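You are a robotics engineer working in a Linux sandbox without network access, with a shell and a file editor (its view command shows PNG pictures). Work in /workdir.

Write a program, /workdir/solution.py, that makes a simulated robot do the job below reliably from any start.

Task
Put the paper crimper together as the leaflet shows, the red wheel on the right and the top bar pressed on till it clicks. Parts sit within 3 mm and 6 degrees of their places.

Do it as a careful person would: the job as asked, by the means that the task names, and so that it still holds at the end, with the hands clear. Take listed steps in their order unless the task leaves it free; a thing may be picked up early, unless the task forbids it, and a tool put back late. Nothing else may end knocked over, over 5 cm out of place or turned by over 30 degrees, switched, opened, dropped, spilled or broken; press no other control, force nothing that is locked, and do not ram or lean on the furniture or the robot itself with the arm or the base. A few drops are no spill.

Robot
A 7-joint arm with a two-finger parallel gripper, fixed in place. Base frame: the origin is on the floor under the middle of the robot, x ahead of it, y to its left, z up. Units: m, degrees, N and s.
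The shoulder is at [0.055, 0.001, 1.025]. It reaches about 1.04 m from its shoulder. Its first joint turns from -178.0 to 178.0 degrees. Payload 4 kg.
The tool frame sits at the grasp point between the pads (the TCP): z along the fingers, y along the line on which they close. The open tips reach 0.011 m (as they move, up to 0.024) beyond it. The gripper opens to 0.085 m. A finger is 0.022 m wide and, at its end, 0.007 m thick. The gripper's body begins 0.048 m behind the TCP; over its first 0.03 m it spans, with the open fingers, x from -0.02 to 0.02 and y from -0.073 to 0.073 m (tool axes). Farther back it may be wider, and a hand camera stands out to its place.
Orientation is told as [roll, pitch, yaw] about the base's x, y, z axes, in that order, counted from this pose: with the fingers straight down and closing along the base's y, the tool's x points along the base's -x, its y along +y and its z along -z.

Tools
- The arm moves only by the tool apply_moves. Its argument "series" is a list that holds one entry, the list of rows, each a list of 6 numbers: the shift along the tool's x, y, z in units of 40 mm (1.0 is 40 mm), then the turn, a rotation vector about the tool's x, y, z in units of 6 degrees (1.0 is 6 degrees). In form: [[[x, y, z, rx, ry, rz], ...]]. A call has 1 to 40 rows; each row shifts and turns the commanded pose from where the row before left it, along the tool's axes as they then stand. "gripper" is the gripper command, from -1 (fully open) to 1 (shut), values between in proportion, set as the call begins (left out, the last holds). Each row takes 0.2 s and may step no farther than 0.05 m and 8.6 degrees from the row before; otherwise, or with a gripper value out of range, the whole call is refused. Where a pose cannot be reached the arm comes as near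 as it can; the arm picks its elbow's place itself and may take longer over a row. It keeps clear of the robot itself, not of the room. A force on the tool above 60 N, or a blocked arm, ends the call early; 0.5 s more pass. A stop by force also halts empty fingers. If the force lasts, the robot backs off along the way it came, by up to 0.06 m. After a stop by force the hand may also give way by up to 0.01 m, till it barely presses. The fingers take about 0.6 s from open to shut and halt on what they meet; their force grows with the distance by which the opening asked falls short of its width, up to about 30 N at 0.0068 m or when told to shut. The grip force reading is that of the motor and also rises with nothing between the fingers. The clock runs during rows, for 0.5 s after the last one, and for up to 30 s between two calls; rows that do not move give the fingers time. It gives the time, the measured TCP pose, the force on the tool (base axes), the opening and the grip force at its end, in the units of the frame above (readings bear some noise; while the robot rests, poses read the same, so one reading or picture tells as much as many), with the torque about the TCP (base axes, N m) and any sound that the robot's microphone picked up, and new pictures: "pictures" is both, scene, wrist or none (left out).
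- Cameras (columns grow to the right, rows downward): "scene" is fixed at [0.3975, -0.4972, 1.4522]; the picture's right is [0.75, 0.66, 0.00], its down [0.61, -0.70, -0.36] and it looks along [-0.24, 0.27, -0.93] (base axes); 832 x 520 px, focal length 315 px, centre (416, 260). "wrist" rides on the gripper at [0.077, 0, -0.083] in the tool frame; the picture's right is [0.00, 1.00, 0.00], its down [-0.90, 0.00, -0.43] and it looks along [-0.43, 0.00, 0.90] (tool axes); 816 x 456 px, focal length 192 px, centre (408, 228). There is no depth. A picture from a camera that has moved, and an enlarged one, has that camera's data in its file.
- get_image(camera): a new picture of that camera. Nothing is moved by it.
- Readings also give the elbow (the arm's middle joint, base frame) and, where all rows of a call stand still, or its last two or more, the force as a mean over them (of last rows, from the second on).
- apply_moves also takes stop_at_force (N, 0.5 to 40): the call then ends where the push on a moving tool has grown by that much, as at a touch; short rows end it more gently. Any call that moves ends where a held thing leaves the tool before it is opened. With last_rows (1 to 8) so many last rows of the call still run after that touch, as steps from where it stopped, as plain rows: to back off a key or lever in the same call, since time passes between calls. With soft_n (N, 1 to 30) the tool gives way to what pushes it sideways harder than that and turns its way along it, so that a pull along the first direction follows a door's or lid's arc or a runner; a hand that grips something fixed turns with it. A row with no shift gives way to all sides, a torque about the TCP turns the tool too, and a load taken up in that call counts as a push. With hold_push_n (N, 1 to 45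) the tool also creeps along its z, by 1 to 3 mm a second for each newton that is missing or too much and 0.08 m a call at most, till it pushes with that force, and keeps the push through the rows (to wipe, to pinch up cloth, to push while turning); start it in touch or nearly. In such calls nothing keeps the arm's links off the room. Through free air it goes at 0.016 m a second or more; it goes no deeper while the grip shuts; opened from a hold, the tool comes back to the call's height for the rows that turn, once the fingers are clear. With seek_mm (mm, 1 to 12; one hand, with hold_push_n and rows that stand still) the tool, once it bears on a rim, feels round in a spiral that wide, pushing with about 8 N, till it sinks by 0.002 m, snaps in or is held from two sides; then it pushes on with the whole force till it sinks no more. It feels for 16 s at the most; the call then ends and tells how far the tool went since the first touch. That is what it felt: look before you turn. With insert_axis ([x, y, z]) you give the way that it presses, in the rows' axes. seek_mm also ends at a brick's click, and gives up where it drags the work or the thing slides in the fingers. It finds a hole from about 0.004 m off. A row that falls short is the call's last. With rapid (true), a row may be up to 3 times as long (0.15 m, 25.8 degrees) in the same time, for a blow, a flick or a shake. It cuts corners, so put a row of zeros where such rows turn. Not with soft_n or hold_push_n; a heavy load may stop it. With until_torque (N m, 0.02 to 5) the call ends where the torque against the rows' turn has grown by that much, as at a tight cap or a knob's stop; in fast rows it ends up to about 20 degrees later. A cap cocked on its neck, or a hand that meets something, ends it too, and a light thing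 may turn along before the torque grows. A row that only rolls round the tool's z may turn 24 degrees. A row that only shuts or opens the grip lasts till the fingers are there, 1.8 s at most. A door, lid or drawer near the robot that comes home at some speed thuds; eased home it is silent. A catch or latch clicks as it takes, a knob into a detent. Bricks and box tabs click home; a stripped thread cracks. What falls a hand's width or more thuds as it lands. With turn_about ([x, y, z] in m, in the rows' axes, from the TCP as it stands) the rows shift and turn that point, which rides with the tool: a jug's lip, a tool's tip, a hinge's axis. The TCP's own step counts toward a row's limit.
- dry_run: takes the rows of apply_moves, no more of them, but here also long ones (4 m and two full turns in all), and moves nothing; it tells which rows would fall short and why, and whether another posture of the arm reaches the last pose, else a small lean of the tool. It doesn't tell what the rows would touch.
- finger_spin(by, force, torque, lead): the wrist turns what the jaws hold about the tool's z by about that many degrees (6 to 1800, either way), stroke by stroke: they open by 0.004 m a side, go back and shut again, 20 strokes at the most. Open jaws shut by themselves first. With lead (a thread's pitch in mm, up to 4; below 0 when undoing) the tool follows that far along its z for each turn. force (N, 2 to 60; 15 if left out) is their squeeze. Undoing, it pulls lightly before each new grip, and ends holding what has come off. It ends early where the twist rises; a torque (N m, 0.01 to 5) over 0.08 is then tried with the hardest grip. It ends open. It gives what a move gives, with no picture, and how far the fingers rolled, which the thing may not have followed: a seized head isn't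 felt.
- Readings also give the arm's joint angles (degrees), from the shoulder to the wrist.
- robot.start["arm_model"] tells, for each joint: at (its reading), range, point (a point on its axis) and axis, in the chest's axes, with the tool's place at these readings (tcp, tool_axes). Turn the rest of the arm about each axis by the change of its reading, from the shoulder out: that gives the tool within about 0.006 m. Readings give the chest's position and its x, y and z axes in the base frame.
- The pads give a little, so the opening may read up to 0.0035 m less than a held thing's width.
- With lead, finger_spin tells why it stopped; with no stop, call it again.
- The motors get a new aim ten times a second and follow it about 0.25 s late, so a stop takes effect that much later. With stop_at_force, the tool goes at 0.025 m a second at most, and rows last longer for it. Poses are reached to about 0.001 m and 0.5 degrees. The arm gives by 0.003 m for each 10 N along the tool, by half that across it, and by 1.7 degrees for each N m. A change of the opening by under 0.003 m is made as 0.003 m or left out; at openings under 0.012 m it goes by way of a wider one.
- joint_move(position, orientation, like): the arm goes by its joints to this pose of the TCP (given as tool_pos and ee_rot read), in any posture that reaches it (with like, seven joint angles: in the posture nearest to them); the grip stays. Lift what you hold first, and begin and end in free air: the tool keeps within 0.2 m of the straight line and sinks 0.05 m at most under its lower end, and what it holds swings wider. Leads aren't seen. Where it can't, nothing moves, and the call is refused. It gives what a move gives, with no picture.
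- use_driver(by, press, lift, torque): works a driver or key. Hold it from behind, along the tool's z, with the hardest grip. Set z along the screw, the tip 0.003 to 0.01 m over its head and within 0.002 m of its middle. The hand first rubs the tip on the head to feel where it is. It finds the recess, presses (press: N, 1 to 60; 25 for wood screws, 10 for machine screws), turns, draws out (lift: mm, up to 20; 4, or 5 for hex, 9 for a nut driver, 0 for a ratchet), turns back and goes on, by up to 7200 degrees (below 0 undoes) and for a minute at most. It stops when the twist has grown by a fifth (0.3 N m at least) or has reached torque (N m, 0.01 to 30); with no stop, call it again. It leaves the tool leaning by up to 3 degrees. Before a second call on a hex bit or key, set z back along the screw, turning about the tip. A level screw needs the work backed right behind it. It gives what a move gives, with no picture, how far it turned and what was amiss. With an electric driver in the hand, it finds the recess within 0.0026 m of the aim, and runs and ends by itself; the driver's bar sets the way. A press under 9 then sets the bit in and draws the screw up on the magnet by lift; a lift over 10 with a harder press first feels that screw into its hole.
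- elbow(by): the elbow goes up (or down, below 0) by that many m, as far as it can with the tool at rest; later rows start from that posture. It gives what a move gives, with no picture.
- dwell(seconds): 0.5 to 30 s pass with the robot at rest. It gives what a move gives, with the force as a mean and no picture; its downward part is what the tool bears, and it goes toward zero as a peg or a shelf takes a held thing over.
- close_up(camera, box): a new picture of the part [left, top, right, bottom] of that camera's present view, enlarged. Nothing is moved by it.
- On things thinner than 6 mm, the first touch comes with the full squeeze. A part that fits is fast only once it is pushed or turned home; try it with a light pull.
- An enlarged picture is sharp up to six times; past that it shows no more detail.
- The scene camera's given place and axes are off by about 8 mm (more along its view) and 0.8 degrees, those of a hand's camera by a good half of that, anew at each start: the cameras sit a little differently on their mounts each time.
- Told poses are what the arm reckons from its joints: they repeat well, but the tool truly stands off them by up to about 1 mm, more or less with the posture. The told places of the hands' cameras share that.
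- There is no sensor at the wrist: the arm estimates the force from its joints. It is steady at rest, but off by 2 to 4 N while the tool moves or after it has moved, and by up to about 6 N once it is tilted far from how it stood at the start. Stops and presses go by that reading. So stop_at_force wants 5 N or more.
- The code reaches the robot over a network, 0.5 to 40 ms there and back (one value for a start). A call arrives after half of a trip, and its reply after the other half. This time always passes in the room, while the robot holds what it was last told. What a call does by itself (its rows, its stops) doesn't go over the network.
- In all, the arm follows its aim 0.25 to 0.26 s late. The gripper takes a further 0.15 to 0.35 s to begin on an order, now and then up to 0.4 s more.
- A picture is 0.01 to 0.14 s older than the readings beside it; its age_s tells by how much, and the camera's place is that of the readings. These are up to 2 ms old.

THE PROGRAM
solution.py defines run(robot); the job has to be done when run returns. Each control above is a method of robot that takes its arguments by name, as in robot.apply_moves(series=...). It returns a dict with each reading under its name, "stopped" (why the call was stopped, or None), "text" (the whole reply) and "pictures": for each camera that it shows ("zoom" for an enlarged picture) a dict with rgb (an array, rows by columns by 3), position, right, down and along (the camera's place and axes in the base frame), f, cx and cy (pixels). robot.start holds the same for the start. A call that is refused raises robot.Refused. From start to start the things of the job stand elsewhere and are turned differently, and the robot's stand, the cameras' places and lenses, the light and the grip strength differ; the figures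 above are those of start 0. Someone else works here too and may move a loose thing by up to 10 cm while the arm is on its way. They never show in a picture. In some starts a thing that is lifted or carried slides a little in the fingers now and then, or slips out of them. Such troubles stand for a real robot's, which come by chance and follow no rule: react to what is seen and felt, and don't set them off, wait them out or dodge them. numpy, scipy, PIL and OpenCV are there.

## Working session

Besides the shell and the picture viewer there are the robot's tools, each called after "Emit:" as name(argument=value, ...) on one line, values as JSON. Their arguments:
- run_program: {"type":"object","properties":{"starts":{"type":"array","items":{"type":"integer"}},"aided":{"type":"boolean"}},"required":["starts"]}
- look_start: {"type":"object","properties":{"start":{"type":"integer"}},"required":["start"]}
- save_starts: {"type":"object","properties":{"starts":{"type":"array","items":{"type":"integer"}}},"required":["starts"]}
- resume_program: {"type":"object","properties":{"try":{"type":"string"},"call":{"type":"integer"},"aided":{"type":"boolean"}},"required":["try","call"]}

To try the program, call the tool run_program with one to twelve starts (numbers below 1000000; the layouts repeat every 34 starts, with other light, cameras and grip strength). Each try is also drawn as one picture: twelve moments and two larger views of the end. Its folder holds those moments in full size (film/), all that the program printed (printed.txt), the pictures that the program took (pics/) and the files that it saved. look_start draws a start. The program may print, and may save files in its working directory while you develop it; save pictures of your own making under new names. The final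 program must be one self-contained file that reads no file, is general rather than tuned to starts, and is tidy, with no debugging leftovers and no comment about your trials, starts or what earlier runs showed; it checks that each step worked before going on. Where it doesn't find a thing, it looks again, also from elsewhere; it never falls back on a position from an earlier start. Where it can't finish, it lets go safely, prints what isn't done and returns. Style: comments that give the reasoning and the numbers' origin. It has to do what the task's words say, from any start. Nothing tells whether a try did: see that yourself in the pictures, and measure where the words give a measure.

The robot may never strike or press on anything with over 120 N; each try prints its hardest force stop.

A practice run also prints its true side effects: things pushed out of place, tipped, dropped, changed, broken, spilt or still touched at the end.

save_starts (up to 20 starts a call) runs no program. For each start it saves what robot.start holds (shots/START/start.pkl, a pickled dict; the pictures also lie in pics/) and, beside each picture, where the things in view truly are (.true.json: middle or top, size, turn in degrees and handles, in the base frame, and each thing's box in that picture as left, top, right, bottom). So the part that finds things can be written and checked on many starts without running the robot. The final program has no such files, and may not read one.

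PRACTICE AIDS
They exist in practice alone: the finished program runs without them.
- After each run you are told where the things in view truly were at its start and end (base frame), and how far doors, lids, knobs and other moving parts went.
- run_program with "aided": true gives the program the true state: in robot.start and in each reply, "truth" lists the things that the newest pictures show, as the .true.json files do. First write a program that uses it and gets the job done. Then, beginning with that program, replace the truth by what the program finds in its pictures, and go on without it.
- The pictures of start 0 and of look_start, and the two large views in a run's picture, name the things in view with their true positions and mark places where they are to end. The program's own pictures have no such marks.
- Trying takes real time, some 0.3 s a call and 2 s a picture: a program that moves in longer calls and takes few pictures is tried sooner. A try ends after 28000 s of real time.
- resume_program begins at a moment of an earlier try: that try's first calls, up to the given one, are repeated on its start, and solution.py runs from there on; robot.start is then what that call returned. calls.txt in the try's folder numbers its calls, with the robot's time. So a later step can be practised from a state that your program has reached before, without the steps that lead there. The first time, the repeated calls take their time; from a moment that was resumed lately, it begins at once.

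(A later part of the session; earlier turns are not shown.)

Emit:
run_program(starts=[0,1,2,3,4,5,6,7,8,9,10,11])

```text
start 0: the program ran to its end; ended at 23 s after 15 calls; force stops 0; side effects: none; picture: runs/010_start0/film.png
truly, at the start (base frame, m): red-wheeled roller middle [0.525, -0.308, 0.767], turned 23.0 degrees; plain fluted roller middle [0.583, -0.338, 0.767], turned 5.0 degrees; bearing block middle [0.547, -0.467, 0.752], turned 80.0 degrees; bearing block middle [0.257, -0.597, 0.752], turned -118.0 degrees; feed plate middle [0.325, -0.504, 0.75], turned 77.0 degrees; top bar middle [0.222, -0.664, 0.746], turned -47.0 degrees; door middle [-0.404, -0.334, 0.999], turned to 0.0 degrees (shut 0.0, open 100.0)
truly, at the end (base frame, m): red-wheeled roller middle [0.525, -0.308, 0.767], turned 23.0 degrees; plain fluted roller middle [0.583, -0.338, 0.767], turned 5.0 degrees; bearing block middle [0.547, -0.467, 0.752], turned 80.0 degrees; bearing block middle [0.257, -0.597, 0.752], turned -118.0 degrees; feed plate middle [0.325, -0.504, 0.75], turned 77.0 degrees; top bar middle [0.222, -0.664, 0.746], turned -47.0 degrees; crimper leaflet middle [0.586, -0.617, 0.88], turned -135.0 degrees; roller rest middle [0.557, -0.319, 0.754], turned -127.0 degrees
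truly, parts that move: door turns from 0 (shut) to 100 (open) degrees: 0 at the start, 0 to 0 on the way, 0 at the end
True [-68.4, 34.2, -29.0, 64.3, 16.1, 85.3, -10.8] (np.float64(0.10967338413418604), array([ 0.18819137, -0.17653938,  1.38229247]), np.float64(84.21353875119289), np.float64(-0.05454289445868848))
frame 0.7379095163806553 0.9446199536323547 [ 0.46935574 -0.52201554  0.73611257] -135.06417966361263
True True [-66.6, 59.1, -45.1, 47.0, 37.4, 84.8, 80.0] (np.float64(0.05891214138796974), array([ 0.2639524 , -0.26515711,  1.27489547]), np.float64(79.98173432199152), np.float64(96.56023242026782))
False True [-63.0, 31.6, -7.2, 120.4, 23.4, -11.6, -11.6] (np.float64(0.35598430160483563), array([ 0.17480909, -0.18247929,  1.38403351]), np.float64(12.815179767697147), np.float64(153.73739187489926))
True True [-50.8, 52.9, 3.9, 47.8, -3.1, 79.6, -81.3] (np.float64(0.057768027313834236), array([ 0.26468484, -0.26531448,  1.27411318]), np.float64(80.2890456797868), np.float64(-83.25648622211128))
True [-50.3, 29.4, -18.1, 79.0, 11.8, 63.3, -14.4] (np.float64(0.16220452600120905), array([ 0.21184481, -0.12539136,  1.39421343]), np.float64(62.88947980361394), np.float64(-6.8095009098758545))
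True [-77.9, 34.9, -18.0, 69.8, 7.6, 67.3, 16.2] (np.float64(0.12852051576892431), array([ 0.14431821, -0.21632875,  1.3739089 ]), np.float64(67.36046545084788), np.float64(23.607724683136812))

start 1: the program ran to its end; ended at 25 s after 15 calls; force stops 0; side effects: none; picture: runs/010_start1/film.png
truly, at the start (base frame, m): red-wheeled roller middle [0.375, 0.452, 0.767], turned 74.0 degrees; plain fluted roller middle [0.434, 0.478, 0.767], turned 56.0 degrees; bearing block middle [0.489, 0.303, 0.752], turned -149.0 degrees; bearing block middle [0.737, 0.138, 0.752], turned 34.0 degrees; feed plate middle [0.527, 0.222, 0.75], turned -30.0 degrees; top bar middle [0.723, 0.234, 0.746], turned -42.0 degrees; spindle middle [0.213, 0.532, 0.764], turned -45.0 degrees; spindle rest middle [0.217, 0.528, 0.752], turned -45.0 degrees; red end knob middle [0.101, 0.638, 0.749], turned 45.0 degrees; roller rest middle [0.403, 0.47, 0.754], turned -75.0 degrees; dispenser stand middle [0.214, 0.681, 0.772], turned -45.0 degrees; yellow washi roll middle [0.058, 0.709, 0.753], turned 45.0 degrees
truly, at the end (base frame, m): red-wheeled roller middle [0.375, 0.452, 0.767], turned 74.0 degrees; plain fluted roller middle [0.434, 0.478, 0.767], turned 56.0 degrees; bearing block middle [0.489, 0.303, 0.752], turned -149.0 degrees; bearing block middle [0.737, 0.138, 0.752], turned 34.0 degrees; feed plate middle [0.527, 0.222, 0.75], turned -30.0 degrees; top bar middle [0.723, 0.234, 0.746], turned -42.0 degrees; crimper leaflet middle [0.702, 0.433, 0.88], turned -45.0 degrees
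True [52.7, 29.4, 36.9, 73.0, -17.3, 83.3, 14.8] (np.float64(0.14051250923915448), array([0.22475777, 0.09783392, 1.40136951]), np.float64(80.77848329937886), np.float64(0.3211876618791687))
frame 0.7172690763052209 0.9522843360900879 [0.59607353 0.32928591 0.73915741] -44.85778732015792
True True [35.5, 47.4, 10.4, 59.2, -8.1, 74.3, 109.0] (np.float64(0.0964418982331311), array([0.32701475, 0.15826903, 1.31305325]), np.float64(73.32956605547395), np.float64(103.76460867516388))
True True [-18.0, 42.8, -54.4, 123.6, -54.2, -19.0, 87.1] (np.float64(0.38646429631566853), array([0.25645379, 0.06820349, 1.39316712]), np.float64(19.651100610908134), np.float64(147.22761043440627))
True True [53.0, 53.8, 53.4, 61.3, -40.6, 81.8, -52.7] (np.float64(0.09957501643903821), array([0.32425551, 0.15800964, 1.31567688]), np.float64(72.51782507718848), np.float64(-76.69988980886677))
True [69.9, 24.1, 39.7, 90.6, -19.5, 61.4, 19.1] (np.float64(0.21055412535359863), array([0.17483472, 0.10269276, 1.41754113]), np.float64(58.616925762446), np.float64(1.5938009074609778))
True [34.0, 34.8, 37.7, 73.4, -28.7, 72.0, 49.8] (np.float64(0.1431831026261844), array([0.27772883, 0.05011527, 1.38438159]), np.float64(66.669010623969), np.float64(33.26565317564544))

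start 2: the program ran to its end; ended at 24 s after 15 calls; force stops 0; side effects: none; picture: runs/010_start2/film.png
truly, at the start (base frame, m): red-wheeled roller middle [0.333, 0.468, 0.767], turned 98.0 degrees; plain fluted roller middle [0.377, 0.516, 0.767], turned 80.0 degrees; bearing block middle [0.464, 0.187, 0.752], turned -25.0 degrees; bearing block middle [0.402, 0.226, 0.752], turned 1.0 degrees; feed plate middle [0.575, 0.132, 0.75], turned 12.0 degrees; top bar middle [0.649, 0.226, 0.746], turned -39.0 degrees; spindle middle [0.107, 0.568, 0.764], turned -45.0 degrees; roller rest middle [0.352, 0.496, 0.754], turned -52.0 degrees; spindle rest middle [0.111, 0.564, 0.752], turned -45.0 degrees; crimper leaflet middle [0.596, 0.468, 0.88], turned -45.0 degrees; dispenser stand middle [0.108, 0.716, 0.772], turned -45.0 degrees; red end knob middle [-0.006, 0.673, 0.749], turned 45.0 degrees
truly, at the end (base frame, m): red-wheeled roller middle [0.333, 0.468, 0.767], turned 98.0 degrees; plain fluted roller middle [0.377, 0.516, 0.767], turned 80.0 degrees; bearing block middle [0.464, 0.187, 0.752], turned -25.0 degrees; bearing block middle [0.402, 0.226, 0.752], turned 1.0 degrees; feed plate middle [0.575, 0.132, 0.75], turned 12.0 degrees; top bar middle [0.649, 0.226, 0.746], turned -39.0 degrees; crimper leaflet middle [0.596, 0.468, 0.88], turned -45.0 degrees; roller rest middle [0.352, 0.496, 0.754], turned -52.0 degrees
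True [60.4, 20.9, 29.3, 84.0, -10.2, 77.6, 10.6] (np.float64(0.18293650293679242), array([0.17130642, 0.09079345, 1.42102438]), np.float64(76.60221217376255), np.float64(0.02835535306375949))
frame 0.5841766329346826 0.9359269142150879 [0.48245808 0.35080462 0.73624785] -44.55903817696682
True True [42.3, 36.6, 4.9, 80.6, -3.1, 63.1, 98.7] (np.float64(0.17194916466992416), array([0.2555288 , 0.15850655, 1.3636802 ]), np.float64(62.74714595018253), np.float64(95.36295179773073))
False True [-3.2, 33.5, -48.0, 140.1, -31.6, -29.2, 48.4] (np.float64(0.4740640612475461), array([0.20574017, 0.09171436, 1.40991985]), np.float64(25.867105008732707), np.float64(173.33390788476171))
True True [70.1, 45.9, 57.7, 82.5, -39.2, 73.0, -53.5] (np.float64(0.17424427593518854), array([0.25446972, 0.157714  , 1.36464702]), np.float64(62.30532453266165), np.float64(-84.65144681112712))
True [90.6, 16.7, 44.5, 101.8, -13.5, 56.4, 3.8] (np.float64(0.2593609459660601), array([0.12032202, 0.08384552, 1.43281285]), np.float64(55.06927089241867), np.float64(-12.823031611980888))
True [50.5, 21.9, 43.8, 95.4, -24.0, 61.9, 45.9] (np.float64(0.23222020634243834), array([0.18898967, 0.04292853, 1.42420251]), np.float64(57.734715906677174), np.float64(28.080220563141783))

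start 3: the program ran to its end; ended at 25 s after 15 calls; force stops 0; side effects: none; picture: runs/010_start3/film.png
truly, at the start (base frame, m): red-wheeled roller middle [0.316, 0.335, 0.767], turned 136.0 degrees; plain fluted roller middle [0.322, 0.4, 0.767], turned 118.0 degrees; bearing block middle [0.453, 0.474, 0.752], turned -31.0 degrees; bearing block middle [0.646, 0.396, 0.752], turned -103.0 degrees; feed plate middle [0.63, 0.307, 0.75], turned -26.0 degrees; top bar middle [0.816, 0.395, 0.746], turned -164.0 degrees; roller rest middle [0.314, 0.369, 0.754], turned -14.0 degrees; spindle middle [0.124, 0.327, 0.764], turned 0.0 degrees; spindle rest middle [0.13, 0.327, 0.752], turned 0.0 degrees; crimper leaflet middle [0.523, 0.6, 0.88], turned 0.0 degrees
truly, at the end (base frame, m): red-wheeled roller middle [0.316, 0.335, 0.767], turned 136.0 degrees; plain fluted roller middle [0.322, 0.4, 0.767], turned 118.0 degrees; bearing block middle [0.453, 0.474, 0.752], turned -31.0 degrees; bearing block middle [0.646, 0.396, 0.752], turned -103.0 degrees; feed plate middle [0.63, 0.307, 0.75], turned -26.0 degrees; top bar middle [0.816, 0.395, 0.746], turned -164.0 degrees; crimper leaflet middle [0.523, 0.6, 0.88], turned 0.0 degrees; roller rest middle [0.314, 0.369, 0.754], turned -14.0 degrees
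True [55.1, 31.2, 25.3, 67.3, -12.8, 84.2, 10.2] (np.float64(0.11827085187353326), array([0.22155879, 0.13843408, 1.38786424]), np.float64(83.07282450320983), np.float64(-0.06973666958333538))
frame 0.7073353293413174 0.8616389036178589 [0.53609739 0.45000746 0.74101801] -0.1579508642373611
True True [39.8, 52.4, -5.8, 48.4, 4.7, 79.2, 135.7] (np.float64(0.06361104381281879), array([0.30860705, 0.22066853, 1.28291226]), np.float64(79.21935682157996), np.float64(137.35609593169698))
True True [7.1, 43.2, -16.2, 94.1, -44.7, 39.6, 106.4] (np.float64(0.232537874185203), array([0.32905019, 0.08147936, 1.33995829]), np.float64(46.220880617286745), np.float64(114.87076634719877))
True True [53.8, 53.6, 31.9, 49.9, -25.2, 81.7, -29.8] (np.float64(0.06474422616002562), array([0.30651691, 0.22105244, 1.28454609]), np.float64(78.9855237960413), np.float64(-42.87852215090613))
True [48.0, 21.4, 12.3, 89.5, -14.1, 64.0, 58.9] (np.float64(0.2066138675164223), array([0.18056887, 0.09492656, 1.41666101]), np.float64(62.99212443779761), np.float64(53.24968107516744))
True [26.5, 59.3, 10.1, 18.4, -18.4, 98.3, 65.0] (np.float64(0.010329674139333833), array([0.38878617, 0.15159568, 1.24204805]), np.float64(97.21869580702086), np.float64(62.90768613747448))

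start 4: the program ran to its end; ended at 24 s after 15 calls; force stops 0; side effects: none; picture: runs/010_start4/film.png
truly, at the start (base frame, m): red-wheeled roller middle [0.337, 0.434, 0.767], turned 83.0 degrees; plain fluted roller middle [0.391, 0.468, 0.767], turned 65.0 degrees; bearing block middle [0.432, 0.36, 0.752], turned 51.0 degrees; bearing block middle [0.409, 0.313, 0.752], turned 136.0 degrees; feed plate middle [0.572, 0.196, 0.75], turned -38.0 degrees; top bar middle [0.67, 0.237, 0.746], turned -55.0 degrees; spindle middle [0.142, 0.603, 0.764], turned -45.0 degrees; spindle rest middle [0.146, 0.599, 0.752], turned -45.0 degrees
truly, at the end (base frame, m): red-wheeled roller middle [0.337, 0.434, 0.767], turned 83.0 degrees; plain fluted roller middle [0.391, 0.468, 0.767], turned 65.0 degrees; bearing block middle [0.432, 0.36, 0.752], turned 51.0 degrees; bearing block middle [0.409, 0.313, 0.752], turned 136.0 degrees; feed plate middle [0.572, 0.196, 0.75], turned -38.0 degrees; top bar middle [0.67, 0.237, 0.746], turned -55.0 degrees; crimper leaflet middle [0.701, 0.426, 0.88], turned -48.0 degrees; roller rest middle [0.362, 0.456, 0.754], turned -67.0 degrees
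True [61.7, 27.6, 33.9, 75.0, -15.1, 82.0, 13.6] (np.float64(0.14804182481475092), array([0.199211  , 0.11992602, 1.40533556]), np.float64(79.98917153798516), np.float64(0.3632347601668205))
frame 0.680379746835443 0.9648146033287048 [0.53246256 0.40183098 0.74084855] -44.66828643977053
True True [44.8, 45.6, 10.5, 62.2, -7.9, 72.9, 100.2] (np.float64(0.10604159568009164), array([0.29212693, 0.19295627, 1.3221726 ]), np.float64(71.91037702523276), np.float64(94.89128697159325))
False True [6.9, 33.8, -39.0, 127.9, -38.6, -20.8, 53.7] (np.float64(0.4079610246202685), array([0.21928534, 0.11290404, 1.39986354]), np.float64(17.318739471270067), np.float64(168.59206936502085))
True True [63.1, 52.9, 54.1, 63.4, -40.6, 81.5, -60.8] (np.float64(0.10614039393911723), array([0.29117407, 0.19394981, 1.32225026]), np.float64(71.9707727097512), np.float64(-85.57353450117552))
True [81.4, 26.0, 40.3, 87.6, -18.4, 62.8, 7.1] (np.float64(0.19770279518852263), array([0.15744185, 0.13385554, 1.41299267]), np.float64(60.27045697955525), np.float64(-10.955484115849963))
True [47.3, 29.9, 39.3, 81.6, -25.7, 67.5, 40.6] (np.float64(0.17453679502785524), array([0.23628517, 0.0747703 , 1.40206308]), np.float64(62.845293427760126), np.float64(23.228155468276306))

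start 5: the program ran to its end; ended at 26 s after 15 calls; force stops 0; side effects: none; picture: runs/010_start5/film.png
truly, at the start (base frame, m): red-wheeled roller middle [0.44, 0.463, 0.767], turned 97.0 degrees; plain fluted roller middle [0.484, 0.51, 0.767], turned 79.0 degrees; bearing block middle [0.581, 0.458, 0.752], turned -10.0 degrees; bearing block middle [0.706, 0.231, 0.752], turned -78.0 degrees; feed plate middle [0.629, 0.262, 0.75], turned -43.0 degrees; top bar middle [0.769, 0.154, 0.746], turned -55.0 degrees; door middle [0.475, -0.475, 0.999], turned to 0.0 degrees (shut 0.0, open 100.0)
truly, at the end (base frame, m): red-wheeled roller middle [0.44, 0.463, 0.767], turned 97.0 degrees; plain fluted roller middle [0.484, 0.51, 0.767], turned 79.0 degrees; bearing block middle [0.581, 0.458, 0.752], turned -10.0 degrees; bearing block middle [0.706, 0.231, 0.752], turned -78.0 degrees; feed plate middle [0.629, 0.262, 0.75], turned -43.0 degrees; top bar middle [0.769, 0.154, 0.746], turned -55.0 degrees; crimper leaflet middle [0.765, 0.493, 0.88], turned -47.0 degrees; roller rest middle [0.459, 0.491, 0.754], turned -52.0 degrees
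truly, parts that move: door turns from 0 (shut) to 100 (open) degrees: 0 at the start, 0 to 0 on the way, 0 at the end
True [21.8, 42.0, -26.3, 49.7, 17.2, 91.5, -8.8] (np.float64(0.06599855508640429), array([0.28786044, 0.14119394, 1.34667473]), np.float64(90.56014650539782), np.float64(0.004125841489055039))
frame 0.6354566385264774 0.9479125738143921 [0.65968028 0.39498036 0.73958304] -44.736629844577806
True True [28.5, 68.5, -36.0, 17.9, 33.5, 96.6, 96.5] (np.float64(0.007435522615931389), array([0.38387211, 0.20827138, 1.18775233]), np.float64(96.20793790201834), np.float64(101.96552482493942))
False True [9.4, 38.3, -22.3, 108.6, 16.3, -2.6, 6.2] (np.float64(0.2982397407954024), array([0.2830878 , 0.10098544, 1.36527932]), np.float64(13.000378131965386), np.float64(119.15422315521377))
True True [34.2, 65.9, 7.6, 19.2, -7.0, 95.0, -76.3] (np.float64(0.006930770856316104), array([0.38420315, 0.20895127, 1.18619558]), np.float64(96.569230251507), np.float64(-78.20215801743402))
True [37.2, 34.1, -11.2, 69.4, 6.9, 67.0, -2.7] (np.float64(0.12563743461638233), array([0.22974325, 0.15708791, 1.37374292]), np.float64(67.16395464122498), np.float64(1.6930283866622258))
True [13.4, 44.8, -11.4, 49.6, 4.0, 77.0, 23.8] (np.float64(0.06562918165506704), array([0.33954883, 0.08790672, 1.32513275]), np.float64(77.33346058173812), np.float64(27.47171163238791))

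start 6: the program ran to its end; ended at 38 s after 17 calls; force stops 0; side effects: none; picture: runs/010_start6/film.png
truly, at the start (base frame, m): red-wheeled roller middle [0.314, 0.429, 0.767], turned 102.0 degrees; plain fluted roller middle [0.355, 0.48, 0.767], turned 84.0 degrees; bearing block middle [0.47, 0.298, 0.752], turned 78.0 degrees; bearing block middle [0.45, 0.508, 0.752], turned -111.0 degrees; feed plate middle [0.548, 0.211, 0.75], turned -171.0 degrees; top bar middle [0.6, 0.339, 0.746], turned -35.0 degrees; roller rest middle [0.331, 0.458, 0.754], turned -48.0 degrees; crimper leaflet middle [0.633, 0.512, 0.88], turned -45.0 degrees
truly, at the end (base frame, m): red-wheeled roller middle [0.314, 0.429, 0.767], turned 102.0 degrees; plain fluted roller middle [0.355, 0.48, 0.767], turned 84.0 degrees; bearing block middle [0.47, 0.298, 0.752], turned 78.0 degrees; bearing block middle [0.45, 0.508, 0.752], turned -111.0 degrees; feed plate middle [0.548, 0.211, 0.75], turned -171.0 degrees; top bar middle [0.6, 0.339, 0.746], turned -35.0 degrees; crimper leaflet middle [0.633, 0.512, 0.88], turned -45.0 degrees; roller rest middle [0.331, 0.458, 0.754], turned -48.0 degrees
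True [55.1, 24.8, 16.7, 76.5, -7.2, 79.8, 7.0] (np.float64(0.1519286583475541), array([0.18658113, 0.12091744, 1.40721722]), np.float64(79.42104590108099), np.float64(0.21311285286328996))
frame 0.6290064102564102 0.9096803665161133 [0.48749219 0.43926707 0.74380562] -45.39266585803513
True True [43.8, 44.6, -4.1, 63.7, 3.0, 71.8, 87.0] (np.float64(0.10826253983123546), array([0.26691609, 0.20915215, 1.32510704]), np.float64(71.71567316769035), np.float64(88.26012298366719))
False True [36.1, 27.3, -13.5, 130.0, -22.5, -18.4, 22.7] (np.float64(0.41099998699787454), array([0.18938358, 0.13434381, 1.4016429 ]), np.float64(16.889217814178526), np.float64(-175.76316985809984))
True False [42.0, 36.8, -6.0, 81.6, -175.6, -53.0, -175.2] (np.float64(0.1741224891006602), array([0.2370155 , 0.176695  , 1.36279105]), np.float64(52.93317800119727), np.float64(7.7232913323423364))
True [22.9, 54.1, -90.5, 82.5, -116.8, -90.3, 117.7] (np.float64(0.1823819375537672), array([0.14389438, 0.1528039 , 1.40682819]), np.float64(62.44065379513279), np.float64(-19.76198567769273))
True [-9.6, 59.1, -98.7, 84.2, -114.7, -92.4, 145.1] (np.float64(0.1921849393388093), array([0.20598568, 0.08020372, 1.41158654]), np.float64(61.340817082189986), np.float64(14.907606129057205))

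start 7: the program ran to its end; ended at 24 s after 15 calls; force stops 0; side effects: none; picture: runs/010_start7/film.png
truly, at the start (base frame, m): red-wheeled roller middle [0.439, 0.472, 0.767], turned 131.0 degrees; plain fluted roller middle [0.449, 0.536, 0.767], turned 113.0 degrees; bearing block middle [0.336, 0.433, 0.752], turned -19.0 degrees; bearing block middle [0.598, 0.259, 0.752], turned 2.0 degrees; feed plate middle [0.704, 0.106, 0.75], turned -11.0 degrees; top bar middle [0.732, 0.23, 0.746], turned 146.0 degrees; spindle middle [0.248, 0.568, 0.764], turned -45.0 degrees; spindle rest middle [0.253, 0.564, 0.752], turned -45.0 degrees
truly, at the end (base frame, m): red-wheeled roller middle [0.439, 0.472, 0.767], turned 131.0 degrees; plain fluted roller middle [0.449, 0.536, 0.767], turned 113.0 degrees; bearing block middle [0.336, 0.433, 0.752], turned -19.0 degrees; bearing block middle [0.598, 0.259, 0.752], turned 2.0 degrees; feed plate middle [0.704, 0.106, 0.75], turned -11.0 degrees; top bar middle [0.732, 0.23, 0.746], turned 146.0 degrees; crimper leaflet middle [0.741, 0.47, 0.88], turned -45.0 degrees
True [47.9, 37.8, 34.3, 58.0, -20.3, 89.6, 13.1] (np.float64(0.09060266500378655), array([0.27003912, 0.13022421, 1.36838523]), np.float64(86.75494207048958), np.float64(-0.08627351095496169))
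frame 0.6696035242290749 0.9456705451011658 [0.63065054 0.35985549 0.74365922] -44.6461116782978
True True [35.4, 54.9, 11.5, 42.8, -9.5, 83.0, 107.7] (np.float64(0.05299125717035735), array([0.35387302, 0.1804423 , 1.27178953]), np.float64(81.66127668877138), np.float64(103.08279301682111))
True True [-7.6, 40.2, -42.8, 115.5, -58.7, -10.8, 87.9] (np.float64(0.34228004136563617), array([0.26914382, 0.08273967, 1.38340645]), np.float64(16.015060964792973), np.float64(132.3961418476188))
True True [47.4, 59.4, 51.4, 44.5, -42.2, 89.3, -58.9] (np.float64(0.0542690027222722), array([0.35270182, 0.18007676, 1.27341825]), np.float64(81.47251089818694), np.float64(-76.88821099623242))
True [66.6, 30.3, 39.5, 80.4, -22.6, 66.8, 20.2] (np.float64(0.16801699685080795), array([0.20355668, 0.12987798, 1.40023431]), np.float64(63.28622621309774), np.float64(2.187261668994716))
True [32.7, 40.4, 36.8, 62.0, -29.9, 77.1, 46.0] (np.float64(0.10377870416827883), array([0.30991238, 0.06843376, 1.36020086]), np.float64(71.89903846692371), np.float64(30.773541339934244))

start 8: the program ran to its end; ended at 23 s after 15 calls; force stops 0; side effects: none; picture: runs/010_start8/film.png
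truly, at the start (base frame, m): red-wheeled roller middle [0.395, 0.52, 0.767], turned 94.0 degrees; plain fluted roller middle [0.442, 0.565, 0.767], turned 76.0 degrees; bearing block middle [0.475, 0.279, 0.752], turned -139.0 degrees; bearing block middle [0.681, 0.263, 0.752], turned -68.0 degrees; feed plate middle [0.759, 0.183, 0.75], turned -176.0 degrees; top bar middle [0.6, 0.266, 0.746], turned 52.0 degrees
truly, at the end (base frame, m): red-wheeled roller middle [0.395, 0.52, 0.767], turned 94.0 degrees; plain fluted roller middle [0.442, 0.565, 0.767], turned 76.0 degrees; bearing block middle [0.475, 0.279, 0.752], turned -139.0 degrees; bearing block middle [0.681, 0.263, 0.752], turned -68.0 degrees; feed plate middle [0.759, 0.183, 0.75], turned -176.0 degrees; top bar middle [0.6, 0.266, 0.746], turned 52.0 degrees; crimper leaflet middle [0.687, 0.511, 0.88], turned -47.0 degrees; roller rest middle [0.415, 0.547, 0.754], turned -55.0 degrees
True [26.3, 33.3, -22.5, 64.5, 12.3, 84.4, -8.5] (np.float64(0.10875031112647371), array([0.23272427, 0.13378446, 1.38138179]), np.float64(83.9341640475176), np.float64(-0.1832556417987311))
frame 0.7046979865771812 0.9126817584037781 [0.59702988 0.40211571 0.7326628 ] -44.56045299941054
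True True [24.5, 59.1, -38.6, 44.4, 32.6, 84.3, 84.5] (np.float64(0.05093686312169765), array([0.3346262 , 0.20275636, 1.26377768]), np.float64(81.38792263687357), np.float64(98.29150756325336))
False True [18.7, 33.7, -15.0, 118.7, 15.3, -10.6, 0.9] (np.float64(0.34748404319365356), array([0.25407909, 0.11017751, 1.37860575]), np.float64(14.094392290529404), np.float64(148.33837553717223))
True True [40.6, 54.5, 12.1, 45.7, -9.8, 80.7, -76.5] (np.float64(0.050878013138341394), array([0.33471966, 0.20259263, 1.26381124]), np.float64(81.31925892271893), np.float64(-81.37536207199096))
True [43.0, 28.9, -9.2, 79.5, 6.1, 61.9, -7.6] (np.float64(0.16232625973410209), array([0.19175261, 0.14982279, 1.39243814]), np.float64(62.07685039510355), np.float64(-3.8290521688406))
True [15.5, 35.9, -9.4, 67.3, 1.6, 67.7, 22.2] (np.float64(0.11750796231927452), array([0.2885047 , 0.08397122, 1.36504928]), np.float64(68.34817004324238), np.float64(25.678422737479227))

start 9: the program ran to its end; ended at 24 s after 15 calls; force stops 0; side effects: none; picture: runs/010_start9/film.png
truly, at the start (base frame, m): red-wheeled roller middle [0.425, 0.497, 0.767], turned 132.0 degrees; plain fluted roller middle [0.434, 0.561, 0.767], turned 114.0 degrees; bearing block middle [0.519, 0.378, 0.752], turned -69.0 degrees; bearing block middle [0.519, 0.448, 0.752], turned 131.0 degrees; feed plate middle [0.731, 0.198, 0.75], turned -6.0 degrees; top bar middle [0.637, 0.309, 0.746], turned 43.0 degrees; spindle middle [0.248, 0.639, 0.764], turned -45.0 degrees
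truly, at the end (base frame, m): red-wheeled roller middle [0.425, 0.497, 0.767], turned 132.0 degrees; plain fluted roller middle [0.434, 0.561, 0.767], turned 114.0 degrees; bearing block middle [0.519, 0.378, 0.752], turned -69.0 degrees; bearing block middle [0.519, 0.448, 0.752], turned 131.0 degrees; feed plate middle [0.731, 0.198, 0.75], turned -6.0 degrees; top bar middle [0.637, 0.309, 0.746], turned 43.0 degrees; crimper leaflet middle [0.738, 0.523, 0.88], turned -48.0 degrees; roller rest middle [0.425, 0.53, 0.754], turned -17.0 degrees
True [49.6, 43.4, 31.3, 46.6, -20.8, 94.3, 10.9] (np.float64(0.05954844922042413), array([0.28301049, 0.172438  , 1.34011276]), np.float64(91.80164936589694), np.float64(-0.22332015905676578))
frame 0.6417791898332009 0.9470923542976379 [0.63575247 0.43633038 0.73739004] -44.761249038393196
True True [38.5, 68.1, 14.0, 14.8, -12.9, 97.5, 100.3] (np.float64(0.008937144670718156), array([0.37268422, 0.23283932, 1.19137328]), np.float64(95.34553086446199), np.float64(97.95768755724225))
False True [12.9, 39.5, -27.0, 108.7, -54.1, -7.4, 72.7] (np.float64(0.3052227349549301), array([0.27326671, 0.12846197, 1.36668714]), np.float64(9.831404256463646), np.float64(130.7425099234469))
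True True [42.7, 68.9, 48.7, 16.6, -45.2, 99.6, -74.8] (np.float64(0.010050123724390292), array([0.37138372, 0.23200624, 1.19489689]), np.float64(94.56172403545001), np.float64(-81.95612160805887))
True [68.6, 39.0, 41.1, 67.5, -27.3, 72.2, 15.1] (np.float64(0.11962034422740819), array([0.22516412, 0.181011  , 1.36863435]), np.float64(67.76390416581003), np.float64(-3.5777903879539026))
True [37.9, 45.5, 38.5, 54.1, -32.7, 79.9, 38.3] (np.float64(0.0798619391795935), array([0.3249802 , 0.10775708, 1.33725961]), np.float64(74.27239723849146), np.float64(23.277729723188006))

start 10: the program ran to its end; ended at 19 s after 15 calls; force stops 0; side effects: none; picture: runs/010_start10/film.png
truly, at the start (base frame, m): red-wheeled roller middle [0.377, 0.48, 0.767], turned 111.0 degrees; plain fluted roller middle [0.408, 0.537, 0.767], turned 93.0 degrees; bearing block middle [0.499, 0.464, 0.752], turned 122.0 degrees; bearing block middle [0.542, 0.268, 0.752], turned 21.0 degrees; feed plate middle [0.762, 0.126, 0.75], turned -160.0 degrees; top bar middle [0.681, 0.262, 0.746], turned -45.0 degrees; door middle [0.404, -0.475, 0.999], turned to 0.0 degrees (shut 0.0, open 100.0)
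truly, at the end (base frame, m): red-wheeled roller middle [0.377, 0.48, 0.767], turned 111.0 degrees; plain fluted roller middle [0.408, 0.537, 0.767], turned 93.0 degrees; bearing block middle [0.499, 0.464, 0.752], turned 122.0 degrees; bearing block middle [0.542, 0.268, 0.752], turned 21.0 degrees; feed plate middle [0.762, 0.126, 0.75], turned -160.0 degrees; top bar middle [0.681, 0.262, 0.746], turned -45.0 degrees; crimper leaflet middle [0.73, 0.457, 0.88], turned -46.0 degrees; roller rest middle [0.388, 0.512, 0.754], turned -39.0 degrees
truly, parts that move: door turns from 0 (shut) to 100 (open) degrees: 0 at the start, 0 to 0 on the way, 0 at the end
False [175.1, -50.2, 94.7, 69.8, 50.9, 98.8, -14.0] (np.float64(0.12798955939359302), array([0.2330979 , 0.10680578, 1.39608084]), np.float64(81.90950770471044), np.float64(20.863419305793123))
frame 0.6497754971135343 0.9508523941040039 [0.59933505 0.39938733 0.74240492] -45.84579265219491
True False [175.2, -50.4, 94.6, 69.7, 51.1, 98.8, -12.9] (np.float64(0.12736530976633298), array([0.23438025, 0.10742384, 1.39532138]), np.float64(81.9651877663651), np.float64(22.00190390230859))
False True [163.3, -57.2, 106.2, 120.2, 111.8, 42.6, -77.8] (np.float64(0.3543933392748235), array([0.24984328, 0.11208032, 1.38645342]), np.float64(12.629063511219536), np.float64(148.26568113096977))
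True False [175.3, -67.0, 93.1, 86.6, 78.1, 74.2, 109.9] (np.float64(0.19321893209276342), array([0.27233265, 0.1432738 , 1.36266015]), np.float64(39.51542840889102), np.float64(161.72102374950867))
False [175.3, -66.2, 94.1, 86.5, 77.0, 73.2, 108.6] (np.float64(0.19320868388027346), array([0.2718986 , 0.1427781 , 1.36313255]), np.float64(39.58391374404482), np.float64(160.13816802013787))
True [167.9, -50.1, 108.0, 68.8, 48.0, 80.5, -6.7] (np.float64(0.12436248720183962), array([0.28410388, 0.08470413, 1.37430249]), np.float64(68.46314132321693), np.float64(24.582827187406373))

start 11: the program ran to its end; ended at 38 s after 17 calls; force stops 0; side effects: none; picture: runs/010_start11/film.png
truly, at the start (base frame, m): red-wheeled roller middle [0.314, 0.613, 0.767], turned 124.0 degrees; plain fluted roller middle [0.331, 0.675, 0.767], turned 107.0 degrees; bearing block middle [0.376, 0.493, 0.752], turned -47.0 degrees; bearing block middle [0.36, 0.401, 0.752], turned -156.0 degrees; feed plate middle [0.451, 0.373, 0.75], turned 152.0 degrees; top bar middle [0.613, 0.363, 0.746], turned -20.0 degrees; crimper leaflet middle [0.59, 0.608, 0.88], turned -44.0 degrees
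truly, at the end (base frame, m): red-wheeled roller middle [0.314, 0.613, 0.767], turned 124.0 degrees; plain fluted roller middle [0.331, 0.675, 0.767], turned 107.0 degrees; bearing block middle [0.376, 0.493, 0.752], turned -47.0 degrees; bearing block middle [0.36, 0.401, 0.752], turned -156.0 degrees; feed plate middle [0.451, 0.373, 0.75], turned 152.0 degrees; top bar middle [0.613, 0.363, 0.746], turned -20.0 degrees; crimper leaflet middle [0.59, 0.608, 0.88], turned -44.0 degrees; roller rest middle [0.318, 0.646, 0.754], turned -25.0 degrees
True [62.8, 32.3, 25.1, 65.5, -13.1, 84.9, 10.1] (np.float64(0.1109765291914745), array([0.2043889 , 0.16516386, 1.38326934]), np.float64(83.85250494581418), np.float64(-0.12057439696764059))
frame 0.5501165501165501 0.9395874738693237 [0.49347599 0.50376975 0.74358583] -44.95207163605532
True True [50.8, 52.6, 4.7, 47.1, -4.0, 80.5, 88.0] (np.float64(0.05841787783437802), array([0.28054254, 0.25167429, 1.27854443]), np.float64(80.64030352927806), np.float64(85.67192686746543))
False True [49.9, 30.3, -3.8, 120.9, -32.0, -13.1, 26.4] (np.float64(0.3603395113997263), array([0.18889192, 0.16674386, 1.38825015]), np.float64(12.323628939378818), np.float64(-159.18170880014407))
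True False [47.2, 43.3, -5.1, 68.6, -175.1, -59.4, -175.6] (np.float64(0.12439921097923246), array([0.24742605, 0.21747573, 1.33143839]), np.float64(59.465574620400744), np.float64(6.439875844165986))
True [32.3, 54.1, -81.3, 70.6, -117.9, -88.9, 123.9] (np.float64(0.135280255714207), array([0.15678303, 0.19958661, 1.380911  ]), np.float64(66.68952241583625), np.float64(-21.330723355538204))
True [0.1, 56.1, -88.7, 75.9, -117.8, -88.0, 147.7] (np.float64(0.15805381663382523), array([0.22574371, 0.11519178, 1.39420532]), np.float64(63.673607847916536), np.float64(9.502868864603464))
```

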